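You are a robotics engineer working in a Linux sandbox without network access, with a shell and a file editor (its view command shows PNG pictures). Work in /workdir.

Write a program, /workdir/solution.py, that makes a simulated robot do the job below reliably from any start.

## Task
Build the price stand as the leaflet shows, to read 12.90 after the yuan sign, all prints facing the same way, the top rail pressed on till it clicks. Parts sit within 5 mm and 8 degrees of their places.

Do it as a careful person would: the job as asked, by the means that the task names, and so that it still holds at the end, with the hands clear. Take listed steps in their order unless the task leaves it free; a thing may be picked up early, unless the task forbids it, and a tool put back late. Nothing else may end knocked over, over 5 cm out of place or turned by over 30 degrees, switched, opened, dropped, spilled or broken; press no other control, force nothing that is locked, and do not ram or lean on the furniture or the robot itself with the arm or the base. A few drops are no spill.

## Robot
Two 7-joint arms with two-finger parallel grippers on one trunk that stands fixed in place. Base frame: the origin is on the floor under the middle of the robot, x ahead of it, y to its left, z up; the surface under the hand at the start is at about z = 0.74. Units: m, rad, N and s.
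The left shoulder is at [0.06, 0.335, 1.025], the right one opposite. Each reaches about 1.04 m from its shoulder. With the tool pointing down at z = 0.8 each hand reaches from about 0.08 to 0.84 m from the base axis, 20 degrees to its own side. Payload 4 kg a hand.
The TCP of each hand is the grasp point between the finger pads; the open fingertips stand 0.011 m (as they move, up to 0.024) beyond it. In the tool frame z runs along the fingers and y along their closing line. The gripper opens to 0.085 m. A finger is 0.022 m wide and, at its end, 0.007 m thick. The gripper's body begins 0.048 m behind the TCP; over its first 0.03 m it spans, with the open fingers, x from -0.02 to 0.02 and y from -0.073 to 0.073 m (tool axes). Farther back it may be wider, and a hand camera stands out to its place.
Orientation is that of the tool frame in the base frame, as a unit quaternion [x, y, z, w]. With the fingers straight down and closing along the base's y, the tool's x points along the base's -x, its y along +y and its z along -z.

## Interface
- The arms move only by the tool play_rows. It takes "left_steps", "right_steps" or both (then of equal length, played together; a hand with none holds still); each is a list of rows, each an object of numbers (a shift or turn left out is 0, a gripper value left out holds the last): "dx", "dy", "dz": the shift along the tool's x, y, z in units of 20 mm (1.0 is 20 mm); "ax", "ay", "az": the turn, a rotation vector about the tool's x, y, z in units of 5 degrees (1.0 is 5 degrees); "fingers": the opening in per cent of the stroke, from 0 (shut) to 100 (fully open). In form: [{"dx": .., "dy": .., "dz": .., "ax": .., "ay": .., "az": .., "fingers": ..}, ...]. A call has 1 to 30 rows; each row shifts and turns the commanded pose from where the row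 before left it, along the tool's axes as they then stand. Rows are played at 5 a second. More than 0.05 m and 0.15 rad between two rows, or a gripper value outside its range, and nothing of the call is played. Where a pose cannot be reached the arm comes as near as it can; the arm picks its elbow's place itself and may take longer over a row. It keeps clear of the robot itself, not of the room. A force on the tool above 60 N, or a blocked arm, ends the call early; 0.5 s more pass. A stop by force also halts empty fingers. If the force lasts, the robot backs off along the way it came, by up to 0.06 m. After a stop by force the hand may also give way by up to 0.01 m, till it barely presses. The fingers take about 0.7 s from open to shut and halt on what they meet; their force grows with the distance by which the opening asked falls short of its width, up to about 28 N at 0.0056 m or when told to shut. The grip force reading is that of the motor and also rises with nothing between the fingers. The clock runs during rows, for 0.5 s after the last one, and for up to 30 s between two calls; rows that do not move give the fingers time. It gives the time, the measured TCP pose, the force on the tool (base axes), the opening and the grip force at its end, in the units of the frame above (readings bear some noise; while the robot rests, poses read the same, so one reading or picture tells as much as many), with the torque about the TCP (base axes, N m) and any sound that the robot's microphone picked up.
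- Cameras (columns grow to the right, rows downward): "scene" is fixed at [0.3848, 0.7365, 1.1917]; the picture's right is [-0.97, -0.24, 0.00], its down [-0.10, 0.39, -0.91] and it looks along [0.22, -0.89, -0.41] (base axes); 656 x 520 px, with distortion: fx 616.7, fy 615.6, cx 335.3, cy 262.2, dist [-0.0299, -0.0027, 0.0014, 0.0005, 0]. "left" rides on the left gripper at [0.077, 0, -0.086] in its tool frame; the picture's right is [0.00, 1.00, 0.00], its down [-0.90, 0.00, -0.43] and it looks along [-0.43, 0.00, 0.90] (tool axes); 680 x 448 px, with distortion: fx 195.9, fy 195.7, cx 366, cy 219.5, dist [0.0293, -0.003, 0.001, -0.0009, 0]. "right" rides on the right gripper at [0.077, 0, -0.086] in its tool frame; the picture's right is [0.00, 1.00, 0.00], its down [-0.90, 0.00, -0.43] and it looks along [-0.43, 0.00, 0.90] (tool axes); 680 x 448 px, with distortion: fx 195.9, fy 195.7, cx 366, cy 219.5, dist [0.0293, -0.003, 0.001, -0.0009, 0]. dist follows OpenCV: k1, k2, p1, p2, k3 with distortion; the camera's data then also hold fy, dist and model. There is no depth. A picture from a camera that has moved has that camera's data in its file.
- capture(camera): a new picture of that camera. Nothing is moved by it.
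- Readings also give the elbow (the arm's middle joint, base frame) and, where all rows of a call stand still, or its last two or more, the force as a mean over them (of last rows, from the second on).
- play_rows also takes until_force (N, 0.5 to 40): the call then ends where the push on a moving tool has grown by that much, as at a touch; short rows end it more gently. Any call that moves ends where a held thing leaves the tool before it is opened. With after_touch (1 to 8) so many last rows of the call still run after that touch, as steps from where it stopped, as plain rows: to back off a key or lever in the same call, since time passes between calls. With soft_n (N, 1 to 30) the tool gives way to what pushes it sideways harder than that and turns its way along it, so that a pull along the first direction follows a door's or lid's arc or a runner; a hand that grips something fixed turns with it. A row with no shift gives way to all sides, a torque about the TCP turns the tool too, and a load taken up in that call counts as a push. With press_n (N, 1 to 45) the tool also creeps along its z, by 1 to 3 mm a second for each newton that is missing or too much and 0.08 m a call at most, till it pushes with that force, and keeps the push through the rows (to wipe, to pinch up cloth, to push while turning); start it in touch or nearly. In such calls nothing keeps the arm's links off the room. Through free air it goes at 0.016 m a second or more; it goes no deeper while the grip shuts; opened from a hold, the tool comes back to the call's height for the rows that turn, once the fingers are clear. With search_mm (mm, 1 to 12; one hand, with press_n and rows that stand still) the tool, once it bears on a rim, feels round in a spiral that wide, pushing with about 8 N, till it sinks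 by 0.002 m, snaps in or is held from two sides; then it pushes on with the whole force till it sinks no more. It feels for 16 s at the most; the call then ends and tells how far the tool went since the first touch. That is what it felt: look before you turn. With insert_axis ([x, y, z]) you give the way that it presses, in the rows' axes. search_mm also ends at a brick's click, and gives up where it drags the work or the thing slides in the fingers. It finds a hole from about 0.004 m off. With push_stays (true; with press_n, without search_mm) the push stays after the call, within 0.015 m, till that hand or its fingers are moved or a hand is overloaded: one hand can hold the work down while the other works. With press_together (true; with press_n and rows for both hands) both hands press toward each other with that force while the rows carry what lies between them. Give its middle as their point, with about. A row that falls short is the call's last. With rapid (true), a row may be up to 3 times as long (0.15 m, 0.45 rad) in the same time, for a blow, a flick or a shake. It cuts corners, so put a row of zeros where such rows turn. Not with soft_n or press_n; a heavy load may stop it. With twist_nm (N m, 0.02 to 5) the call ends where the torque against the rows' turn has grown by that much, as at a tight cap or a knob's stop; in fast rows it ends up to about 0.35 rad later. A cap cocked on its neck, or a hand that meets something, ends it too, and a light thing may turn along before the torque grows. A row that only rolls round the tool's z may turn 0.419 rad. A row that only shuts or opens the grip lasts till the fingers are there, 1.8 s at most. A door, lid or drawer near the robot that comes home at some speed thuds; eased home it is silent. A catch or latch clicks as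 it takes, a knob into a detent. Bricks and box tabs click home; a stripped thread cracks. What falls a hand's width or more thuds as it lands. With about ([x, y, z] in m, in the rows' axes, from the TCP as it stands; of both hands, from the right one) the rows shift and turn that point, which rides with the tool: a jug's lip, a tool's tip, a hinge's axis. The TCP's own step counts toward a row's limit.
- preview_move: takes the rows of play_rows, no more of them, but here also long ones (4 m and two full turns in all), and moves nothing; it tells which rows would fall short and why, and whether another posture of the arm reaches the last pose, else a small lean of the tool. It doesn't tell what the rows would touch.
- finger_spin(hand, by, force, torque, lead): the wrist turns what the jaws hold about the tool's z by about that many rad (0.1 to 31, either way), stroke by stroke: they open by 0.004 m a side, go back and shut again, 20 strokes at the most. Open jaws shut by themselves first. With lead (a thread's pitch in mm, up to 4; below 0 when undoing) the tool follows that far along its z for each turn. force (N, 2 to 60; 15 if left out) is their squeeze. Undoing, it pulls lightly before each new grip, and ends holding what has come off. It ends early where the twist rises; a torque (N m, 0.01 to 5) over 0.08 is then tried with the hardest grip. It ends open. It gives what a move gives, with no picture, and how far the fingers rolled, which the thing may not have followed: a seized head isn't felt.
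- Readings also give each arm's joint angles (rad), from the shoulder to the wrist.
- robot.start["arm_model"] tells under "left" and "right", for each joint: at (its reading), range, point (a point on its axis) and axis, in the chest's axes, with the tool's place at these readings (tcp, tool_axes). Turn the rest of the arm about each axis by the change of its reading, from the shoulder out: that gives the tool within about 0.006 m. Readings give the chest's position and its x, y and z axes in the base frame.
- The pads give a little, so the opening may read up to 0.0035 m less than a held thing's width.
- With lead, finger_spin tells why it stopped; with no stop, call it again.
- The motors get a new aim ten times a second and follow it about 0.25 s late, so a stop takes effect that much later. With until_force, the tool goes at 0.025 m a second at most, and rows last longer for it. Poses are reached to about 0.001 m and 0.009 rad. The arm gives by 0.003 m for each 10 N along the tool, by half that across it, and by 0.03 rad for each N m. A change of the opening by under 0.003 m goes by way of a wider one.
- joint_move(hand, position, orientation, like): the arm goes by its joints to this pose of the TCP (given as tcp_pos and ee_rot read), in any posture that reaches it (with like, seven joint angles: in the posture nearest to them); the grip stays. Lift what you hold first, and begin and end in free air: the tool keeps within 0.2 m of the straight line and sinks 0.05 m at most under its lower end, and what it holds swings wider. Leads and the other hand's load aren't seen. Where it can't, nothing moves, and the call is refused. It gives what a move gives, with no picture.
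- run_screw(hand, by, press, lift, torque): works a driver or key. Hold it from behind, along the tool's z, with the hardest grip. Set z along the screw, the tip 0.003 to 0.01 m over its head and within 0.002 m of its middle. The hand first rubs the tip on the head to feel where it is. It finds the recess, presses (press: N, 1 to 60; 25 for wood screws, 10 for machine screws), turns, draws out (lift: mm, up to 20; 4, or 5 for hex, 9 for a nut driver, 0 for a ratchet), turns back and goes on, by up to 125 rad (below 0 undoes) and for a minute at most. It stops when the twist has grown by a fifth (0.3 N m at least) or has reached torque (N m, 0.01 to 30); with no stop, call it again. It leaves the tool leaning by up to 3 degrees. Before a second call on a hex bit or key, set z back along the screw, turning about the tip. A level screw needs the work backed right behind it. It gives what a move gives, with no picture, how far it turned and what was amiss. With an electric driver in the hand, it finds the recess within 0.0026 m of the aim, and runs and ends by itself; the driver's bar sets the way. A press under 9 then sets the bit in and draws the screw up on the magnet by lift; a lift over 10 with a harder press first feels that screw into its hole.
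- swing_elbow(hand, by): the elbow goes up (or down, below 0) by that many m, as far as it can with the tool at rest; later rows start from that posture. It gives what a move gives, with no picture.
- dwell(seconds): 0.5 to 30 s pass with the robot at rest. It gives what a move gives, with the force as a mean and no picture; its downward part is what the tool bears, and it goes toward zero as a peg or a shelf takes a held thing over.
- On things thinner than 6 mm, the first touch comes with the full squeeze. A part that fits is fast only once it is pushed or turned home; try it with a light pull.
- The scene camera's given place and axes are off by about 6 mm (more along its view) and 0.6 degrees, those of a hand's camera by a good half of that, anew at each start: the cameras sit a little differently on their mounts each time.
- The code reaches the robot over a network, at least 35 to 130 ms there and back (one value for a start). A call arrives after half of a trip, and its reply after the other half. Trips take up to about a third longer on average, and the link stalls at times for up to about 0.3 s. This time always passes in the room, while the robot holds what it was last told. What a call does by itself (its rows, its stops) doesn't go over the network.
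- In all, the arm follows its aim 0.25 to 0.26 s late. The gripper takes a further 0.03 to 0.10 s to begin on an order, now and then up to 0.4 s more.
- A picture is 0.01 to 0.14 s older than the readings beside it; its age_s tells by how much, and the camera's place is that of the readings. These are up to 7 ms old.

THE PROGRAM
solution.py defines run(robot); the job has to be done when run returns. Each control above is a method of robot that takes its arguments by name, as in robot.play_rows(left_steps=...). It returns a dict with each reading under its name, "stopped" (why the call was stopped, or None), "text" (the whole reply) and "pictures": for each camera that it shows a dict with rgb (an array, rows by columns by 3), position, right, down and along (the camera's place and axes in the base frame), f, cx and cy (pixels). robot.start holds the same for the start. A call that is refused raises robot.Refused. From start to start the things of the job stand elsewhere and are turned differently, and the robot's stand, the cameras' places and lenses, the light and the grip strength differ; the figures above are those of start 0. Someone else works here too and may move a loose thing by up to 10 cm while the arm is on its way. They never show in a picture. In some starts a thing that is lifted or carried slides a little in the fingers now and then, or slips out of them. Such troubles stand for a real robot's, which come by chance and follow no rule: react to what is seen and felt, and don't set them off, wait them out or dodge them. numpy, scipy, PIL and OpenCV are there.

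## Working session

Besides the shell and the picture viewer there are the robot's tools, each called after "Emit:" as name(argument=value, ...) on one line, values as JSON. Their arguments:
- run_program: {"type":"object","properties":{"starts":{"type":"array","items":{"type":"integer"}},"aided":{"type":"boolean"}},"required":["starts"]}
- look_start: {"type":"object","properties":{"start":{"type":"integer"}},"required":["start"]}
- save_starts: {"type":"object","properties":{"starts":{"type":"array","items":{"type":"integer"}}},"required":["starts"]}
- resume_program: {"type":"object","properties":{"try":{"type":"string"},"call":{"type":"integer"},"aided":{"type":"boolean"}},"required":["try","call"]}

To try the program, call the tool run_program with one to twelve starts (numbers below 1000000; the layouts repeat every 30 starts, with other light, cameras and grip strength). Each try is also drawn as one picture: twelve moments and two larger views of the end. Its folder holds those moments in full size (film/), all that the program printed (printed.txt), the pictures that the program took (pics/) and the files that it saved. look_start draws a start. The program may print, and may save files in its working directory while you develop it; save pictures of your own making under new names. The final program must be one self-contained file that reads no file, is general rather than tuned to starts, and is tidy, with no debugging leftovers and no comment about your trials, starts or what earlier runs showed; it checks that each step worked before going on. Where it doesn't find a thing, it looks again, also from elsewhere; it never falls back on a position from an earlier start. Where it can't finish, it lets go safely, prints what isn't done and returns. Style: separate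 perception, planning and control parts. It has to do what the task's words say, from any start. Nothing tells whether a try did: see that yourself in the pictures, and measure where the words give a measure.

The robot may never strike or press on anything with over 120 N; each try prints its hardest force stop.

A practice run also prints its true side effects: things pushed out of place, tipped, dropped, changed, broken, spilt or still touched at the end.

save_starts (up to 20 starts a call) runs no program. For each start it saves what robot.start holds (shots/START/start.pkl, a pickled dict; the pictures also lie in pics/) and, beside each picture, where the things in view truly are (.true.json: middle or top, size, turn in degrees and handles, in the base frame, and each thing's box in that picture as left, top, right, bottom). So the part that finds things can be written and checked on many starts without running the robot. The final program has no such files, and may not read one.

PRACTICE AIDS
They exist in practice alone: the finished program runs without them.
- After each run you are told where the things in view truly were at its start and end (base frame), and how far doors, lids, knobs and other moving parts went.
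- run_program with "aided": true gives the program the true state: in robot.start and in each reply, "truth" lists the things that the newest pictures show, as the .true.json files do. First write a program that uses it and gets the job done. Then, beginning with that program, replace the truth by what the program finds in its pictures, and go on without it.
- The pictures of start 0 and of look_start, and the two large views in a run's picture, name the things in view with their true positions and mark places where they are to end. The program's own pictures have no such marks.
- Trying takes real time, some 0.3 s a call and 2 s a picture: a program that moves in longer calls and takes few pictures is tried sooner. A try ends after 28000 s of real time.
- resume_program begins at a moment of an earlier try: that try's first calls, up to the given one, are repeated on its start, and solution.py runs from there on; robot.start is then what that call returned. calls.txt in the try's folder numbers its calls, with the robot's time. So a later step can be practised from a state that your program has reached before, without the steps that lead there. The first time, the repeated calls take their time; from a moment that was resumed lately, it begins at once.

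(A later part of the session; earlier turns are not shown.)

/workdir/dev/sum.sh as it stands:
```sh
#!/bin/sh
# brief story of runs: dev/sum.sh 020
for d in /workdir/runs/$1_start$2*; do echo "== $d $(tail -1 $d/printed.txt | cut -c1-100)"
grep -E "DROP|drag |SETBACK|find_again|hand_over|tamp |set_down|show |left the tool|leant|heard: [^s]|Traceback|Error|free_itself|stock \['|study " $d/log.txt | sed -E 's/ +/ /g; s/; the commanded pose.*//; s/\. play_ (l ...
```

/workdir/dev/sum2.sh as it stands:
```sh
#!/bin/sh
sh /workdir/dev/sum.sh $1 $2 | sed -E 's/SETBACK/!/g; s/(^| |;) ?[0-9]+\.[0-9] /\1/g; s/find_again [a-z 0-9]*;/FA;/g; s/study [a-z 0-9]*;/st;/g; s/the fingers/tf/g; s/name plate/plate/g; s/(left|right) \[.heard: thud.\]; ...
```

Emit:
run_program(starts=[430,431,432,433,434,435,436,437,438,439], aided=false)

```text
start 430: the program ran to its end; ended at 538 s after 354 calls; force stops 0; side effects: none; picture: runs/025_start430/film.png
truly, at the start (base frame, m): price stand foot middle [0.543, -0.027, 0.766], turned -176.0 degrees; square pole middle [0.555, 0.17, 0.788], turned -90.0 degrees; figure cassette middle [0.74, 0.26, 0.796], turned -90.0 degrees; yuan sign tile middle [0.55, -0.26, 0.777], turned -90.0 degrees; figure one tile middle [0.7, -0.14, 0.777], turned -90.0 degrees; figure two tile middle [0.625, -0.2, 0.777], turned -90.0 degrees; figure nine tile middle [0.55, -0.14, 0.777], turned -90.0 degrees; figure nought tile middle [0.625, -0.14, 0.777], turned -90.0 degrees; sale star middle [0.701, -0.245, 0.784], turned -90.0 degrees; name plate middle [0.555, 0.29, 0.764], turned -90.0 degrees; top rail middle [0.729, 0.038, 0.752], turned -54.0 degrees; figure five tile middle [0.55, -0.2, 0.777], turned -90.0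 degrees; figure seven tile middle [0.625, -0.26, 0.777], turned -90.0 degrees
truly, at the end (base frame, m): price stand foot middle [0.455, 0.029, 0.766], turned -178.0 degrees; square pole middle [0.456, 0.017, 0.8], turned -88.0 degrees; figure cassette middle [0.456, 0.017, 0.864], turned -178.0 degrees; yuan sign tile middle [0.535, 0.019, 0.882], turned -179.0 degrees; figure one tile middle [0.496, 0.018, 0.882], turned -178.0 degrees; figure two tile middle [0.456, 0.017, 0.882], turned -178.0 degrees; figure nine tile middle [0.416, 0.016, 0.882], turned -178.0 degrees; figure nought tile middle [0.376, 0.014, 0.882], turned -178.0 degrees; sale star middle [0.456, 0.017, 0.956], turned -179.0 degrees; name plate middle [0.453, 0.072, 0.776], turned -178.0 degrees; top rail middle [0.456, 0.017, 0.918], turned -178.0 degrees; figure five tile middle [0.55, -0.2, 0.777], turned -90.0 degrees; figure seven tile middle [0.625, -0.26, 0.777], turned -90.0 degrees; cup price ticket middle [0.645, 0.46, 0.767], turned -180.0 degrees; shelf divider middle [0.665, 0.505, 0.791], turned 0.0 degrees; green paper cup middle [0.555, 0.627, 0.765], turned -105.0 degrees
The price stand is built.

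start 431: the program ran to its end; ended at 550 s after 350 calls; force stops 0; side effects: none; picture: runs/025_start431/film.png
truly, at the start (base frame, m): price stand foot middle [0.625, -0.051, 0.766], turned 75.0 degrees; square pole middle [0.605, 0.12, 0.788], turned -90.0 degrees; figure cassette middle [0.79, 0.21, 0.796], turned -90.0 degrees; yuan sign tile middle [0.6, -0.31, 0.777], turned -90.0 degrees; figure one tile middle [0.75, -0.19, 0.777], turned -90.0 degrees; figure two tile middle [0.675, -0.25, 0.777], turned -90.0 degrees; figure nine tile middle [0.6, -0.19, 0.777], turned -90.0 degrees; figure nought tile middle [0.675, -0.19, 0.777], turned -90.0 degrees; sale star middle [0.751, -0.295, 0.784], turned -90.0 degrees; name plate middle [0.605, 0.24, 0.764], turned -90.0 degrees; top rail middle [0.697, 0.263, 0.758], turned 70.0 degrees; figure five tile middle [0.6, -0.25, 0.777], turned -90.0 degrees; figure seven tile middle [0.675, -0.31, 0.777], turned -90.0 degrees
truly, at the end (base frame, m): price stand foot middle [0.49, -0.03, 0.766], turned 76.0 degrees; square pole middle [0.478, -0.027, 0.8], turned 166.0 degrees; figure cassette middle [0.478, -0.027, 0.864], turned 76.0 degrees; yuan sign tile middle [0.459, -0.105, 0.882], turned 76.0 degrees; figure one tile middle [0.469, -0.066, 0.882], turned 76.0 degrees; figure two tile middle [0.478, -0.028, 0.882], turned 76.0 degrees; figure nine tile middle [0.488, 0.011, 0.882], turned 76.0 degrees; figure nought tile middle [0.498, 0.05, 0.882], turned 76.0 degrees; sale star middle [0.48, -0.027, 0.956], turned 76.0 degrees; name plate middle [0.533, -0.042, 0.776], turned 76.0 degrees; top rail middle [0.478, -0.027, 0.918], turned 76.0 degrees; figure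 five tile middle [0.6, -0.25, 0.777], turned -90.0 degrees; figure seven tile middle [0.675, -0.31, 0.777], turned -90.0 degrees; cup price ticket middle [0.695, 0.41, 0.767], turned -180.0 degrees; shelf divider middle [0.715, 0.455, 0.791], turned 0.0 degrees; shelf divider middle [0.715, 0.5, 0.791], turned 0.0 degrees
The price stand is built.

start 432: the program ran to its end; ended at 763 s after 465 calls; force stops 0; side effects: none; picture: runs/025_start432/film.png
truly, at the start (base frame, m): price stand foot middle [0.43, -0.141, 0.766], turned 123.0 degrees; square pole middle [0.555, 0.07, 0.788], turned -90.0 degrees; figure cassette middle [0.74, 0.16, 0.796], turned -90.0 degrees; yuan sign tile middle [0.55, -0.36, 0.777], turned -90.0 degrees; figure one tile middle [0.7, -0.24, 0.777], turned -90.0 degrees; figure two tile middle [0.625, -0.3, 0.777], turned -90.0 degrees; figure nine tile middle [0.55, -0.24, 0.777], turned -90.0 degrees; figure nought tile middle [0.625, -0.24, 0.777], turned -90.0 degrees; sale star middle [0.701, -0.345, 0.784], turned -90.0 degrees; name plate middle [0.555, 0.19, 0.764], turned -90.0 degrees; top rail middle [0.868, 0.252, 0.752], turned -79.0 degrees; figure five tile middle [0.55, -0.3, 0.777], turned -90.0 degrees; figure seven tile middle [0.625, -0.36, 0.777], turned -90.0 degrees; cup price ticket middle [0.645, 0.36, 0.767], turned -180.0 degrees
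truly, at the end (base frame, m): price stand foot middle [0.458, -0.079, 0.766], turned 123.0 degrees; square pole middle [0.448, -0.086, 0.8], turned 123.0 degrees; figure cassette middle [0.448, -0.086, 0.864], turned 123.0 degrees; yuan sign tile middle [0.491, -0.153, 0.882], turned 123.0 degrees; figure one tile middle [0.469, -0.119, 0.882], turned 124.0 degrees; figure two tile middle [0.448, -0.086, 0.882], turned 123.0 degrees; figure nine tile middle [0.426, -0.053, 0.882], turned 123.0 degrees; figure nought tile middle [0.404, -0.018, 0.882], turned 123.0 degrees; sale star middle [0.446, -0.087, 0.956], turned 123.0 degrees; name plate middle [0.494, -0.057, 0.776], turned 123.0 degrees; top rail middle [0.448, -0.086, 0.918], turned 123.0 degrees; figure five tile middle [0.55, -0.3, 0.777], turned -90.0 degrees; figure seven tile middle [0.625, -0.36, 0.777], turned -90.0 degrees; green paper cup middle [0.555, 0.527, 0.765], turned -105.0 degrees; cup price ticket middle [0.645, 0.36, 0.767], turned -180.0 degrees; shelf divider middle [0.665, 0.405, 0.791], turned 0.0 degrees
The price stand is built.

start 433: the program ran to its end; ended at 543 s after 381 calls; force stops 0; side effects: none; picture: runs/025_start433/film.png
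truly, at the start (base frame, m): price stand foot middle [0.524, 0.03, 0.766], turned -102.0 degrees; square pole middle [0.555, 0.17, 0.788], turned -90.0 degrees; figure cassette middle [0.74, 0.26, 0.796], turned -90.0 degrees; yuan sign tile middle [0.55, -0.26, 0.777], turned -90.0 degrees; figure one tile middle [0.7, -0.14, 0.777], turned -90.0 degrees; figure two tile middle [0.625, -0.2, 0.777], turned -90.0 degrees; figure nine tile middle [0.55, -0.14, 0.777], turned -90.0 degrees; figure nought tile middle [0.625, -0.14, 0.777], turned -90.0 degrees; sale star middle [0.701, -0.245, 0.784], turned -90.0 degrees; name plate middle [0.555, 0.29, 0.764], turned -90.0 degrees; top rail middle [0.652, 0.041, 0.755], turned -76.0 degrees; figure five tile middle [0.55, -0.2, 0.777], turned -90.0 degrees; figure seven tile middle [0.625, -0.26, 0.777], turned -90.0 degrees
truly, at the end (base frame, m): price stand foot middle [0.444, 0.022, 0.766], turned -102.0 degrees; square pole middle [0.455, 0.019, 0.8], turned -12.0 degrees; figure cassette middle [0.455, 0.019, 0.864], turned -102.0 degrees; yuan sign tile middle [0.473, 0.097, 0.882], turned -102.0 degrees; figure one tile middle [0.464, 0.059, 0.882], turned -102.0 degrees; figure two tile middle [0.455, 0.02, 0.882], turned -102.0 degrees; figure nine tile middle [0.447, -0.02, 0.882], turned -102.0 degrees; figure nought tile middle [0.439, -0.059, 0.882], turned -102.0 degrees; sale star middle [0.456, 0.019, 0.956], turned -102.0 degrees; name plate middle [0.402, 0.031, 0.776], turned -102.0 degrees; top rail middle [0.456, 0.019, 0.918], turned -102.0 degrees; figure five tile middle [0.55, -0.2, 0.777], turned -90.0 degrees; figure seven tile middle [0.625, -0.26, 0.777], turned -90.0 degrees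; cup price ticket middle [0.645, 0.46, 0.767], turned -180.0 degrees; shelf divider middle [0.665, 0.505, 0.791], turned 0.0 degrees; shelf divider middle [0.665, 0.55, 0.791], turned 0.0 degrees
The price stand is built.

start 434: the program ran to its end; ended at 498 s after 362 calls; force stops 0; side effects: none; picture: runs/025_start434/film.png
truly, at the start (base frame, m): price stand foot middle [0.549, -0.03, 0.766], turned -138.0 degrees; square pole middle [0.605, 0.12, 0.788], turned -90.0 degrees; figure cassette middle [0.79, 0.21, 0.796], turned -90.0 degrees; yuan sign tile middle [0.6, -0.31, 0.777], turned -90.0 degrees; figure one tile middle [0.75, -0.19, 0.777], turned -90.0 degrees; figure two tile middle [0.675, -0.25, 0.777], turned -90.0 degrees; figure nine tile middle [0.6, -0.19, 0.777], turned -90.0 degrees; figure nought tile middle [0.675, -0.19, 0.777], turned -90.0 degrees; sale star middle [0.751, -0.295, 0.784], turned -90.0 degrees; name plate middle [0.605, 0.24, 0.764], turned -90.0 degrees; top rail middle [0.717, -0.032, 0.752], turned -71.0 degrees; figure five tile middle [0.6, -0.25, 0.777], turned -90.0 degrees; figure seven tile middle [0.675, -0.31, 0.777], turned -90.0 degrees; cup price ticket middle [0.695, 0.41, 0.767], turned -180.0 degrees; shelf divider middle [0.715, 0.455, 0.791], turned 0.0 degrees; shelf divider middle [0.715, 0.5, 0.791], turned 0.0 degrees
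truly, at the end (base frame, m): price stand foot middle [0.474, -0.022, 0.766], turned -139.0 degrees; square pole middle [0.481, -0.031, 0.8], turned -139.0 degrees; figure cassette middle [0.482, -0.031, 0.864], turned -139.0 degrees; yuan sign tile middle [0.541, 0.022, 0.882], turned -139.0 degrees; figure one tile middle [0.511, -0.004, 0.882], turned -139.0 degrees; figure two tile middle [0.482, -0.03, 0.882], turned -139.0 degrees; figure nine tile middle [0.451, -0.056, 0.882], turned -139.0 degrees; figure nought tile middle [0.421, -0.083, 0.882], turned -139.0 degrees; sale star middle [0.483, -0.032, 0.956], turned -139.0 degrees; name plate middle [0.446, 0.011, 0.776], turned -139.0 degrees; top rail middle [0.482, -0.031, 0.918], turned -139.0 degrees; figure five tile middle [0.6, -0.25, 0.777], turned -90.0 degrees; figure seven tile middle [0.675, -0.31, 0.777], turned -90.0 degrees; cup price ticket middle [0.695, 0.41, 0.767], turned -180.0 degrees; shelf divider middle [0.715, 0.455, 0.791], turned 0.0 degrees
The price stand is built.

start 435: the program ran to its end; ended at 473 s after 321 calls; force stops 0; side effects: none; picture: runs/025_start435/film.png
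truly, at the start (base frame, m): price stand foot middle [0.581, -0.031, 0.766], turned -23.0 degrees; square pole middle [0.605, 0.12, 0.788], turned -90.0 degrees; figure cassette middle [0.79, 0.21, 0.796], turned -90.0 degrees; yuan sign tile middle [0.6, -0.31, 0.777], turned -90.0 degrees; figure one tile middle [0.75, -0.19, 0.777], turned -90.0 degrees; figure two tile middle [0.675, -0.25, 0.777], turned -90.0 degrees; figure nine tile middle [0.6, -0.19, 0.777], turned -90.0 degrees; figure nought tile middle [0.675, -0.19, 0.777], turned -90.0 degrees; sale star middle [0.751, -0.295, 0.784], turned -90.0 degrees; name plate middle [0.605, 0.24, 0.764], turned -90.0 degrees; top rail middle [0.711, 0.273, 0.758], turned -108.0 degrees; figure five tile middle [0.6, -0.25, 0.777], turned -90.0 degrees; figure seven tile middle [0.675, -0.31, 0.777], turned -90.0 degrees; cup price ticket middle [0.695, 0.41, 0.767], turned -180.0 degrees; shelf divider middle [0.715, 0.455, 0.791], turned 0.0 degrees; shelf divider middle [0.715, 0.5, 0.791], turned 0.0 degrees
truly, at the end (base frame, m): price stand foot middle [0.474, -0.037, 0.766], turned -22.0 degrees; square pole middle [0.478, -0.026, 0.8], turned 158.0 degrees; figure cassette middle [0.478, -0.026, 0.864], turned -22.0 degrees; yuan sign tile middle [0.404, 0.004, 0.882], turned -22.0 degrees; figure one tile middle [0.441, -0.011, 0.882], turned -22.0 degrees; figure two tile middle [0.478, -0.026, 0.882], turned -21.0 degrees; figure nine tile middle [0.516, -0.041, 0.882], turned -22.0 degrees; figure nought tile middle [0.553, -0.056, 0.882], turned -22.0 degrees; sale star middle [0.478, -0.026, 0.956], turned -21.0 degrees; name plate middle [0.457, -0.077, 0.776], turned -22.0 degrees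; top rail middle [0.478, -0.026, 0.918], turned 158.0 degrees; figure five tile middle [0.6, -0.25, 0.777], turned -90.0 degrees; figure seven tile middle [0.675, -0.31, 0.777], turned -90.0 degrees; green paper cup middle [0.605, 0.577, 0.765], turned -105.0 degrees; cup price ticket middle [0.695, 0.41, 0.767], turned -180.0 degrees; shelf divider middle [0.715, 0.455, 0.791], turned 0.0 degrees
The price stand is built.

start 436: the program ran to its end; ended at 714 s after 514 calls; force stops 0; side effects: none; picture: runs/025_start436/film.png
truly, at the start (base frame, m): price stand foot middle [0.588, 0.022, 0.766], turned -4.0 degrees; square pole middle [0.555, 0.17, 0.788], turned -90.0 degrees; figure cassette middle [0.74, 0.26, 0.796], turned -90.0 degrees; yuan sign tile middle [0.55, -0.26, 0.777], turned -90.0 degrees; figure one tile middle [0.7, -0.14, 0.777], turned -90.0 degrees; figure two tile middle [0.625, -0.2, 0.777], turned -90.0 degrees; figure nine tile middle [0.55, -0.14, 0.777], turned -90.0 degrees; figure nought tile middle [0.625, -0.14, 0.777], turned -90.0 degrees; sale star middle [0.701, -0.245, 0.784], turned -90.0 degrees; name plate middle [0.555, 0.29, 0.764], turned -90.0 degrees; top rail middle [0.645, 0.26, 0.758], turned -90.0 degrees; figure five tile middle [0.55, -0.2, 0.777], turned -90.0 degrees; figure seven tile middle [0.625, -0.26, 0.777], turned -90.0 degrees; cup price ticket middle [0.645, 0.46, 0.767], turned -180.0 degrees; shelf divider middle [0.665, 0.505, 0.791], turned 0.0 degrees
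truly, at the end (base frame, m): price stand foot middle [0.452, 0.009, 0.766], turned -3.0 degrees; square pole middle [0.453, 0.021, 0.8], turned 177.0 degrees; figure cassette middle [0.453, 0.021, 0.864], turned -3.0 degrees; sale star middle [0.453, 0.023, 0.956], turned -4.0 degrees; name plate middle [0.45, -0.034, 0.776], turned -3.0 degrees; top rail middle [0.453, 0.021, 0.918], turned 176.0 degrees; figure five tile middle [0.55, -0.2, 0.777], turned -90.0 degrees; figure seven tile middle [0.625, -0.26, 0.777], turned -90.0 degrees; cup price ticket middle [0.645, 0.46, 0.767], turned -180.0 degrees; shelf divider middle [0.665, 0.505, 0.791], turned 0.0 degrees; shelf divider middle [0.665, 0.55, 0.791], turned 0.0 degrees
The price stand is built.

start 437: the program ran to its end; ended at 511 s after 355 calls; force stops 0; side effects: none; picture: runs/025_start437/film.png
truly, at the start (base frame, m): price stand foot middle [0.667, 0.002, 0.766], turned -43.0 degrees; square pole middle [0.605, 0.17, 0.788], turned -90.0 degrees; figure cassette middle [0.79, 0.26, 0.796], turned -90.0 degrees; yuan sign tile middle [0.6, -0.26, 0.777], turned -90.0 degrees; figure one tile middle [0.75, -0.14, 0.777], turned -90.0 degrees; figure two tile middle [0.675, -0.2, 0.777], turned -90.0 degrees; figure nine tile middle [0.6, -0.14, 0.777], turned -90.0 degrees; figure nought tile middle [0.675, -0.14, 0.777], turned -90.0 degrees; sale star middle [0.751, -0.245, 0.784], turned -90.0 degrees; name plate middle [0.605, 0.29, 0.764], turned -90.0 degrees; top rail middle [0.708, 0.279, 0.758], turned -108.0 degrees; figure five tile middle [0.6, -0.2, 0.777], turned -90.0 degrees; figure seven tile middle [0.675, -0.26, 0.777], turned -90.0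 degrees; cup price ticket middle [0.695, 0.46, 0.767], turned -180.0 degrees; shelf divider middle [0.715, 0.505, 0.791], turned 0.0 degrees
truly, at the end (base frame, m): price stand foot middle [0.469, 0.015, 0.766], turned -42.0 degrees; square pole middle [0.477, 0.024, 0.8], turned -132.0 degrees; figure cassette middle [0.477, 0.024, 0.864], turned -43.0 degrees; figure two tile middle [0.476, 0.024, 0.882], turned -42.0 degrees; figure nine tile middle [0.506, -0.003, 0.882], turned -42.0 degrees; figure nought tile middle [0.535, -0.031, 0.882], turned -43.0 degrees; sale star middle [0.478, 0.025, 0.956], turned -43.0 degrees; name plate middle [0.44, -0.017, 0.776], turned -42.0 degrees; top rail middle [0.477, 0.024, 0.918], turned 137.0 degrees; figure five tile middle [0.6, -0.2, 0.777], turned -90.0 degrees; figure seven tile middle [0.675, -0.26, 0.777], turned -90.0 degrees; cup price ticket middle [0.695, 0.46, 0.767], turned -180.0 degrees; shelf divider middle [0.715, 0.505, 0.791], turned 0.0 degrees; shelf divider middle [0.715, 0.55, 0.791], turned 0.0 degrees
The price stand is built.

start 438: the program ran to its end; ended at 482 s after 327 calls; force stops 0; side effects: none; picture: runs/025_start438/film.png
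truly, at the start (base frame, m): price stand foot middle [0.523, 0.008, 0.766], turned 163.0 degrees; square pole middle [0.555, 0.17, 0.788], turned -90.0 degrees; figure cassette middle [0.74, 0.26, 0.796], turned -90.0 degrees; yuan sign tile middle [0.55, -0.26, 0.777], turned -90.0 degrees; figure one tile middle [0.7, -0.14, 0.777], turned -90.0 degrees; figure two tile middle [0.625, -0.2, 0.777], turned -90.0 degrees; figure nine tile middle [0.55, -0.14, 0.777], turned -90.0 degrees; figure nought tile middle [0.625, -0.14, 0.777], turned -90.0 degrees; sale star middle [0.701, -0.245, 0.784], turned -90.0 degrees; name plate middle [0.555, 0.29, 0.764], turned -90.0 degrees; top rail middle [0.684, 0.3, 0.758], turned -93.0 degrees; figure five tile middle [0.55, -0.2, 0.777], turned -90.0 degrees; figure seven tile middle [0.625, -0.26, 0.777], turned -90.0 degrees; price stand leaflet middle [0.892, -0.05, 0.873], turned -94.0 degrees
truly, at the end (base frame, m): price stand foot middle [0.458, 0.027, 0.766], turned 162.0 degrees; square pole middle [0.454, 0.016, 0.8], turned -108.0 degrees; figure cassette middle [0.454, 0.016, 0.864], turned 162.0 degrees; yuan sign tile middle [0.53, -0.01, 0.882], turned 162.0 degrees; figure one tile middle [0.492, 0.003, 0.882], turned 162.0 degrees; figure two tile middle [0.454, 0.015, 0.882], turned 162.0 degrees; figure nine tile middle [0.417, 0.028, 0.882], turned 162.0 degrees; figure nought tile middle [0.378, 0.04, 0.882], turned 162.0 degrees; sale star middle [0.454, 0.014, 0.956], turned 161.0 degrees; name plate middle [0.471, 0.068, 0.776], turned 162.0 degrees; top rail middle [0.454, 0.016, 0.918], turned 162.0 degrees; figure five tile middle [0.55, -0.2, 0.777], turned -90.0 degrees; figure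 seven tile middle [0.625, -0.26, 0.777], turned -90.0 degrees; cup price ticket middle [0.645, 0.46, 0.767], turned -180.0 degrees; shelf divider middle [0.665, 0.505, 0.791], turned 0.0 degrees; green paper cup middle [0.555, 0.627, 0.765], turned -105.0 degrees
The price stand is built.

start 439: the program ran to its end; ended at 502 s after 334 calls; force stops 0; side effects: none; picture: runs/025_start439/film.png
truly, at the start (base frame, m): price stand foot middle [0.561, -0.034, 0.766], turned -113.0 degrees; square pole middle [0.555, 0.12, 0.788], turned -90.0 degrees; figure cassette middle [0.74, 0.21, 0.796], turned -90.0 degrees; yuan sign tile middle [0.55, -0.31, 0.777], turned -90.0 degrees; figure one tile middle [0.7, -0.19, 0.777], turned -90.0 degrees; figure two tile middle [0.625, -0.25, 0.777], turned -90.0 degrees; figure nine tile middle [0.55, -0.19, 0.777], turned -90.0 degrees; figure nought tile middle [0.625, -0.19, 0.777], turned -90.0 degrees; sale star middle [0.701, -0.295, 0.784], turned -90.0 degrees; name plate middle [0.555, 0.24, 0.764], turned -90.0 degrees; top rail middle [0.663, 0.24, 0.758], turned 105.0 degrees; figure five tile middle [0.55, -0.25, 0.777], turned -90.0 degrees; figure seven tile middle [0.625, -0.31, 0.777], turned -90.0 degrees; cup price ticket middle [0.645, 0.41, 0.767], turned -180.0 degrees; shelf divider middle [0.665, 0.455, 0.791], turned 0.0 degrees; shelf divider middle [0.665, 0.5, 0.791], turned 0.0 degrees
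truly, at the end (base frame, m): price stand foot middle [0.442, -0.02, 0.766], turned -114.0 degrees; square pole middle [0.453, -0.025, 0.8], turned -114.0 degrees; figure cassette middle [0.453, -0.025, 0.864], turned -114.0 degrees; yuan sign tile middle [0.485, 0.047, 0.882], turned -114.0 degrees; figure one tile middle [0.469, 0.011, 0.882], turned -114.0 degrees; figure two tile middle [0.453, -0.026, 0.882], turned -114.0 degrees; figure nine tile middle [0.436, -0.062, 0.882], turned -114.0 degrees; figure nought tile middle [0.42, -0.099, 0.882], turned -114.0 degrees; sale star middle [0.454, -0.026, 0.956], turned -114.0 degrees; name plate middle [0.403, -0.003, 0.776], turned -114.0 degrees; top rail middle [0.453, -0.025, 0.918], turned 66.0 degrees; figure five tile middle [0.55, -0.25, 0.777], turned -90.0 degrees; figure seven tile middle [0.625, -0.31, 0.777], turned -90.0 degrees; cup price ticket middle [0.645, 0.41, 0.767], turned -180.0 degrees; shelf divider middle [0.665, 0.455, 0.791], turned 0.0 degrees; shelf divider middle [0.665, 0.5, 0.791], turned 0.0 degrees
The price stand is built.
```

```bash
cd /workdir; sh dev/sum2.sh 025 "" 900; cat dev/ends.py
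```

```text
== 025_start430 The price stand is built.
! the foot isn't where it was;FA;st;st;
== 025_start431 The price stand is built.
st;FA;st;
== 025_start432 The price stand is built.
! the foot isn't where it was;FA;st;st;left  the held thing left the tool;!fell;FA;st;! tf didn't close on the plate;FA;st;! tf didn't close on the plate;FA;st;hand_over left;show left;
== 025_start433 The price stand is built.
st;! the top rail isn't where it was;FA;st;
== 025_start434 The price stand is built.
st;
== 025_start435 The price stand is built.
st;
== 025_start436 The price stand is built.
st;tamp top rail;tamp top rail;! the left arm fell short;free_itself left;tamp top rail;tamp top rail;! the left arm fell short;free_itself left;tamp top rail;tamp top rail;! the left arm fell short;free_itself left;
== 025_start437 The price stand is built.
st;
== 025_start438 The price stand is built.
st;
== 025_start439 The price stand is built.
! the foot isn't where it was;FA;st;st;
# the end pictures and the last close views of some runs
import sys,glob,cv2,numpy as np,pickle
ims=[]
for r in sys.argv[1:]:
    d=sorted(glob.glob(f'/workdir/runs/*_start{r}'))[-1]
    f=cv2.imread(d+'/film.png')[600:,60:580]; S=pickle.load(open(d+'/shots.pkl','rb'))
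    row=[f]+[cv2.resize(s['picture']['rgb'][:360,100:600,::-1],(556,400)) for s in S[-2:]]
    ims.append(np.hstack(row))
cv2.imwrite('/workdir/v/a.png',np.vstack(ims))
```

```bash
cd /workdir && awk '/do_step  top rail/{p=1} p' runs/025_start436/log.txt | cut -c1-260; python3 dev/ends.py 436 437 432
```

```text
 428.1  do_step  top rail
 428.1    take_hold  top rail
 431.9      go right [ 391. -164.  921.   36.   21.  150.] j67 [70. -9.] ey -0.3611
 435.0      go left [646. 259. 813.   0.   1. -90.] j67 [ 62. -82.] ey 0.2279
 435.0      confirm top rail [80] sup 0.93 moved (1.2 -0.8 0.8|0.0 0.0 -0.2) 
 435.0      close_on left top rail grasp(left w20 o40 (0.0 0.0 25.9|180.0 0.0 180.0))
 442.2        . play_ left {'until_force': 5} [643.4 259.5 772.1] 0.0399 [1.1, -0.1, 0.5]  []
 443.4        . play_ left {} [644.8 259.4 772.8] 0.0194 [1.1, 0.5, 0.7]  []
 444.8    insert  left
 448.2      go left [452.  21. 966.  -1.  -1. 176.] j67 [ 67. -32.] ey 0.2062
 448.2      confirm foot [81, 82] sup 0.75 moved (1.1 2.6 -0.3|-0.0 -0.0 -0.3) 
 448.2      confirm cassette [81, 82] sup 0.78 moved (0.9 -1.1 -1.1|1.2 0.5 0.0) 
 448.2      load top rail [81, 82] sup 0.90 slid (-1.7 0.1 -0.1|-0.1 -0.7 -0.3)  off seat (2.0 -0.8 36.5|1.3 -0.6 -0.3)
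 456.9      confirm foot [83, 84] sup 0.76 moved (-0.0 0.2 -0.3|-0.0 -0.0 -0.0) 
 456.9      confirm cassette [83, 84] sup 0.84 moved (-0.0 -0.4 0.2|0.6 0.2 0.7) 
 456.9      load top rail [83, 84] sup 0.87 slid (0.6 0.2 -0.6|0.5 -0.0 -0.0)  off seat (0.6 -1.0 11.5|0.9 -0.0 -0.9)
 462.1      confirm foot [85, 86] sup 0.77 moved (0.1 0.1 -0.1|-0.0 -0.0 -0.1) 
 462.1      confirm cassette [85, 86] sup 0.84 moved (-0.1 -0.1 0.3|0.3 0.1 0.3) 
 462.1      load top rail [85, 86] sup 0.87 slid (-0.5 -0.0 -0.3|0.6 0.1 -0.0)  off seat (-0.3 -0.8 12.3|0.8 0.1 -0.2)
 467.3      confirm foot [87, 88] sup 0.78 moved (-0.1 -0.0 -0.0|-0.0 -0.0 -0.0) 
 467.3      confirm cassette [87, 88] sup 0.85 moved (-0.0 -0.0 0.1|0.1 0.0 0.1) 
 467.3      load top rail [87, 88] sup 0.85 slid (0.3 0.2 0.3|0.6 -0.1 -0.0)  off seat (0.8 0.3 12.0|0.3 0.1 -0.3)
 470.3      . play_ left {'until_force': 4} [452.9  17.1 936.8] 0.0194 [-1.8, -0.2, 3.4]  []
 472.9      . play_ left {'press_n': 15.0} [453.1  15.8 936.3] 0.0194 [-1.3, 0.3, 14.5]  []
 472.9      load top rail [89, 90] sup 0.76 slid (0.0 0.1 -1.1|0.5 -0.3 0.2)  off seat (1.1 1.0 2.6|0.3 -1.0 0.3)
 478.0      check_seat top rail [91, 92] sup 0.79 off seat (-1.3 -0.3 2.9|2.4 -2.1 0.3) high 
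 478.0    tamp  top rail
 479.8      go left [456.  18. 978.   0.   0. 177.] j67 [ 70. -34.] ey 0.2012
 486.0      . play_ left {'until_force': 3} [456.4  17.7 960.6] 0.0 [-0.3, -0.2, 0.6]  []
 489.6      . play_ left {'press_n': 22.5} [457.5  15.8 958.2] 0.0 [-1.0, -0.2, 22.8]  []
 490.7      check_seat top rail [93, 94] sup 0.82 off seat (-1.8 0.1 2.9|2.9 -2.1 0.3) high 
 490.7    tamp  top rail
 492.0      go left [457.  18. 978.   0.   0. 177.] j67 [ 71. -34.] ey 0.2022
 497.3      . play_ left {'until_force': 3} [456.8  16.7 960.3] 0.0 [-0.7, 0.2, 0.3]  []
 500.9      . play_ left {'press_n': 30.0} [459.6  13.2 957.8] 0.0 [0.7, 0.1, 31.0]  []
 502.1      SETBACK the left arm fell short
 503.6    free_itself left
 507.0      go left [ 360.  370. 1000.    0.   -0.   90.] j67 [65. 96.] ey 0.3459
 507.8    take_hold  top rail
 511.8      go left [459.  19. 976.  -2.   2. 177.] j67 [ 72. -31.] ey 0.2017
 511.8      confirm top rail [95] sup 0.74 moved (-0.2 -0.0 0.9|-0.0 -0.1 -0.0) 
 511.8      close_on left top rail grasp(left w20 o40 (0.0 0.0 25.9|180.0 0.0 180.0))
 516.0        . play_ left {'until_force': 5} [457.2  17.7 937.1] 0.0399 [0.3, -0.4, 0.7]  []
 517.2        . play_ left {} [457.3  17.9 937. ] 0.0199 [0.3, -0.6, 0.0]  []
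 518.5    insert  left
 520.4      go left [454.  16. 966.   1.   0. 177.] j67 [ 70. -34.] ey 0.193
 520.4      confirm foot [96, 97] sup 0.76 moved (0.0 -0.4 0.2|-0.0 0.0 -0.0) 
 520.4      confirm cassette [96, 97] sup 0.86 moved (-0.0 -0.0 -0.2|0.0 0.0 -0.5) 
 520.4      load top rail [96, 97] sup 0.86 slid (-0.3 0.6 0.1|-0.4 0.1 -0.0)  off seat (-0.6 -0.7 33.6|-0.3 0.2 0.4)
 529.0      confirm foot [98, 99] sup 0.77 moved (0.0 0.5 -0.2|-0.0 -0.0 0.0) 
 529.0      confirm cassette [98, 99] sup 0.88 moved (-0.0 -0.1 0.2|0.1 -0.0 -0.1) 
 529.0      load top rail [98, 99] sup 0.83 slid (-0.0 -0.4 -0.4|0.7 0.1 0.0)  off seat (-0.8 -0.7 12.0|1.0 0.1 -0.0)
 534.2      confirm foot [100, 101] sup 0.75 moved (0.1 -0.7 -0.0|-0.0 0.0 -0.1) 
 534.2      confirm cassette [100, 101] sup 0.87 moved (-0.0 0.2 0.1|-0.1 -0.1 -0.0) 
 534.2      load top rail [100, 101] sup 0.80 slid (0.3 0.4 -0.2|0.4 -0.0 -0.1)  off seat (1.2 0.1 12.4|0.2 -0.3 -0.0)
 536.4      confirm foot [102, 103] sup 0.78 moved (-0.0 0.5 -0.2|-0.0 -0.0 0.0) 
 536.4      confirm cassette [102, 103] sup 0.88 moved (-0.0 -0.2 0.1|0.2 0.0 0.0) 
 536.4      load top rail [102, 103] sup 0.84 slid (-0.3 0.1 0.3|0.5 -0.0 0.1)  off seat (-0.6 0.4 12.7|0.9 0.2 -0.0)
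 538.6      . play_ left {'until_force': 4} [453.4  15.3 937.7] 0.0199 [-1.0, 0.5, 1.2]  []
 541.2      . play_ left {'press_n': 15.0} [455.   14.2 936.8] 0.0199 [-0.7, 1.0, 14.6]  []
 544.2      check_seat top rail [104, 105] sup 0.77 off seat (-2.5 1.1 2.8|2.1 -2.0 1.8) high 
 544.2    tamp  top rail
 545.5      go left [457.  16. 978.   0.   0. 176.] j67 [ 70. -32.] ey 0.1953
 548.7      . play_ left {'until_force': 3} [456.7  16.1 960.4] 0.0 [0.4, -0.8, 2.0]  []
 552.3      . play_ left {'press_n': 22.5} [457.8  14.8 958.3] 0.0 [-0.8, 0.3, 22.3]  []
 553.5      check_seat top rail [106, 107] sup 0.80 off seat (-3.0 1.4 2.9|3.1 -2.0 1.6) high 
 553.5    tamp  top rail
 554.8      go left [458.  16. 978.   0.   0. 176.] j67 [ 71. -33.] ey 0.196
 557.1      . play_ left {'until_force': 3} [456.7  16.5 960.4] 0.0 [0.6, 0.8, 1.2]  []
 560.7      . play_ left {'press_n': 30.0} [459.5  13.2 957.9] 0.0 [0.9, -0.9, 29.7]  []
 561.8      SETBACK the left arm fell short
 563.5    free_itself left
 566.8      go left [ 360.  370. 1000.    0.   -0.   90.] j67 [64. 97.] ey 0.3432
 567.7    take_hold  top rail
 571.3      go left [460.  18. 976.  -2.   2. 178.] j67 [ 71. -31.] ey 0.2013
 571.3      confirm top rail [108] sup 0.71 moved (0.2 0.6 1.2|0.0 -0.1 -0.1) 
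 571.3      close_on left top rail grasp(left w20 o40 (0.0 0.0 25.9|180.0 0.0 180.0))
 575.5        . play_ left {'until_force': 5} [457.   15.2 938.6] 0.0401 [-0.7, 0.2, -0.3]  []
 576.7        . play_ left {} [457.   15.3 938.6] 0.02 [0.1, 0.1, 0.0]  []
 578.2    insert  left
 580.0      go left [453.  16. 967.   1.   0. 176.] j67 [ 70. -33.] ey 0.1901
 580.0      confirm foot [109, 110] sup 0.78 moved (0.0 -0.2 0.2|-0.0 0.0 0.0) 
 580.0      confirm cassette [109, 110] sup 0.87 moved (0.1 -0.0 -0.2|0.0 0.0 -0.7) 
 580.0      load top rail [109, 110] sup 0.89 slid (-0.4 0.3 -0.0|-0.3 0.2 -0.1)  off seat (-1.6 -0.4 33.2|-0.4 0.3 0.8)
 588.9      confirm foot [111, 112] sup 0.84 moved (0.1 0.4 -0.2|-0.0 -0.0 0.0) 
 588.9      confirm cassette [111, 112] sup 0.86 moved (-0.0 -0.1 0.1|0.1 0.0 -0.0) 
 588.9      load top rail [111, 112] sup 0.82 slid (-0.1 -0.2 -0.7|0.8 -0.1 0.1)  off seat (-0.4 0.8 10.9|0.5 0.2 0.3)
 591.0      . play_ left {'until_force': 4} [452.8  17.  938.7] 0.02 [-2.1, -0.3, 1.8]  []
 593.5      . play_ left {'press_n': 15.0} [453.   16.5 938.1] 0.02 [-1.6, 1.1, 13.4]  []
 596.5      check_seat top rail [113, 114] sup 0.78 off seat (-0.3 0.1 2.4|3.1 -1.8 -0.0) high 
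 596.5    tamp  top rail
 597.8      go left [455.  18. 977.   0.   0. 176.] j67 [ 70. -32.] ey 0.1975
 603.0      . play_ left {'until_force': 3} [454.7  17.  960.3] 0.0001 [-0.1, -0.7, 0.9]  []
 606.6      . play_ left {'press_n': 22.5} [457.3  15.1 958.2] 0.0001 [-1.3, 1.0, 23.6]  []
 607.8      check_seat top rail [115, 116] sup 0.80 off seat (-0.3 0.4 2.4|3.2 -1.8 0.8) high 
 607.8    tamp  top rail
 609.0      go left [455.  17. 977.   0.   0. 176.] j67 [ 70. -32.] ey 0.1988
 611.3      . play_ left {'until_force': 3} [455.9  17.5 960.3] 0.0001 [-0.4, -0.6, 0.3]  []
 614.8      . play_ left {'press_n': 30.0} [458.5  15.  957.7] 0.0001 [-0.3, -0.4, 30.8]  []
 616.0      SETBACK the left arm fell short
 617.6    free_itself left
 620.8      go left [ 360.  370. 1000.    0.   -0.   90.] j67 [64. 97.] ey 0.3457
 621.7    take_hold  top rail
 625.5      go left [457.  19. 975.  -2.   2. 177.] j67 [ 72. -29.] ey 0.1904
 625.5      confirm top rail [117] sup 0.81 moved (0.6 1.1 0.7|-0.0 -0.1 0.7) 
 625.5      close_on left top rail grasp(left w20 o40 (0.0 0.0 25.9|180.0 0.0 180.0))
 632.5        . play_ left {'until_force': 5} [456.1  18.2 934.9] 0.0401 [1.0, 0.1, 0.3]  []
 633.7        . play_ left {} [456.5  17.6 935.9] 0.0206 [0.1, -0.4, 2.3]  []
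 635.1    insert  left
 636.8      go left [456.  16. 965.   1.   0. 176.] j67 [ 70. -31.] ey 0.1873
 636.8      confirm foot [118, 119] sup 0.81 moved (-0.1 -0.3 0.1|-0.0 -0.0 -0.1) 
 636.8      confirm cassette [118, 119] sup 0.86 moved (-0.1 0.1 -0.0|-0.0 -0.1 0.5) 
 636.8      load top rail [118, 119] sup 0.89 slid (-0.1 0.3 1.1|-0.3 -0.1 -0.3)  off seat (-0.9 0.5 32.9|-0.3 -0.3 -0.9)
 645.5      confirm foot [120, 121] sup 0.83 moved (-0.0 0.3 -0.2|-0.0 -0.0 0.1) 
 645.5      confirm cassette [120, 121] sup 0.87 moved (-0.0 -0.1 0.1|0.1 0.0 0.0) 
 645.5      load top rail [120, 121] sup 0.84 slid (0.2 -0.1 -0.9|0.6 -0.2 0.1)  off seat (-1.1 -0.1 11.8|1.0 -0.4 -0.5)
 648.7      confirm foot [122, 123] sup 0.82 moved (0.1 -0.3 0.1|-0.0 -0.0 -0.0) 
 648.7      confirm cassette [122, 123] sup 0.86 moved (-0.0 0.1 -0.0|-0.1 0.0 -0.0) 
 648.7      load top rail [122, 123] sup 0.83 slid (-0.1 0.5 0.2|0.4 0.2 -0.1)  off seat (-0.5 0.6 12.5|0.6 0.2 0.1)
 651.1      . play_ left {'until_force': 4} [455.   17.  936.7] 0.02 [0.4, -0.5, 0.9]  []
 652.9      . play_ left {'press_n': 5} [455.6  17.4 935.6] 0.02 [-1.8, 0.3, 5.8]  []
 655.5      . play_ left {'press_n': 15.0} [456.6  16.4 932. ] 0.0196 [-1.4, -0.7, 13.7]  ['heard: snap']
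 658.1      check_seat top rail [124, 125] sup 0.81 off seat (1.3 -2.4 -0.9|2.4 0.1 0.1) home 
 658.1  do_step  star
 658.1    take_hold  star
 661.6      go left [ 384.  163.  942.  -26.   15. -150.] j67 [ 69. -14.] ey 0.2998
 665.9      go right [ 704. -248.  855.   -0.    2.   90.] j67 [ 78. -88.] ey -0.2382
 665.9      confirm star [126] sup 0.63 moved (0.2 -2.4 0.0|0.0 0.0 0.3) 
 665.9      close_on right star grasp(right w4 o24 (0.0 0.0 68.3|180.0 0.0 0.0))
 672.6        . play_ right {'until_force': 5} [ 698.9 -247.1  814.3] 0.0237 [-1.3, 0.0, 0.0]  []
 673.8        . play_ right {} [ 699.9 -247.6  815. ] 0.0037 [3.4, -0.3, -1.3]  []
 675.2    insert  right
 679.3      go right [ 453.   22. 1024.   -1.    0.  176.] j67 [ 82. -44.] ey -0.1786
 679.3      confirm foot [127, 128] sup 0.60 moved (-0.7 -2.0 0.5|0.0 0.0 0.2) 
 679.3      confirm top rail [127, 128] sup 0.85 moved (0.1 0.3 1.5|-0.6 -0.2 -0.2) 
 679.3      load star [127, 128] sup 0.77 slid (-1.7 0.2 2.8|-0.4 -0.2 0.5)  off seat (1.3 0.0 36.8|0.2 -0.2 1.0)
 686.8      confirm foot [129, 130] sup 0.65 moved (0.1 0.1 0.2|0.0 0.0 0.2) 
 686.8      confirm top rail [129, 130] sup 0.88 moved (0.1 0.0 -0.1|-0.4 -0.0 -0.3) 
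 686.8      load star [129, 130] sup 0.79 slid (0.2 0.1 0.3|-0.2 0.1 -0.0)  off seat (0.1 0.3 17.9|0.3 0.6 0.0)
 689.1      . play_ right {'until_force': 4} [453.   19.5 993.2] 0.0038 [0.4, 0.3, -0.2]  []
 691.9      . play_ right {'press_n': 5.0} [453.8  20.7 986.7] 0.0038 [-1.0, -0.1, 5.3]  []
 694.5      check_seat star [131, 132] sup 0.81 off seat (-0.1 2.0 0.8|-0.4 -0.1 0.2) home 
 694.5  NO WAY left [418. 150. 987.   0.   0. 180.]
 700.3  go right [ 360. -370. 1000.   -0.   -0.  -90.] j67 [65. 96.] ey -0.3504
 702.6  go left [418. 150. 987.   0.   0. 180.] j67 [ 65. -24.] ey 0.2682
 705.2  go left [356. -82. 987.   0.   0. 150.] j67 [ 72. -26.] ey 0.171
 709.1  go left [332. 127. 948.  -8. -13.  60.] j67 [35. 76.] ey 0.3253
 709.1  inspect [] 136 late [ 1.  1. -1.] pole [-0.  0. -1.] ette [-0. -3.  1.] yuan [-2.  2. -1.] le 1 [-1. -0. -1.] le 2 [-1. -1. -1.] le 9 [ 1.  0. -1.] le 0 [ 1.  1. -0.] rail [ 0. -1.  0.] star [-0. -1.  0.]
 709.1  stand_down 
 713.5    go left [ 360.  370. 1000.    0.   -0.   90.] j67 [64. 99.] ey 0.3394
```

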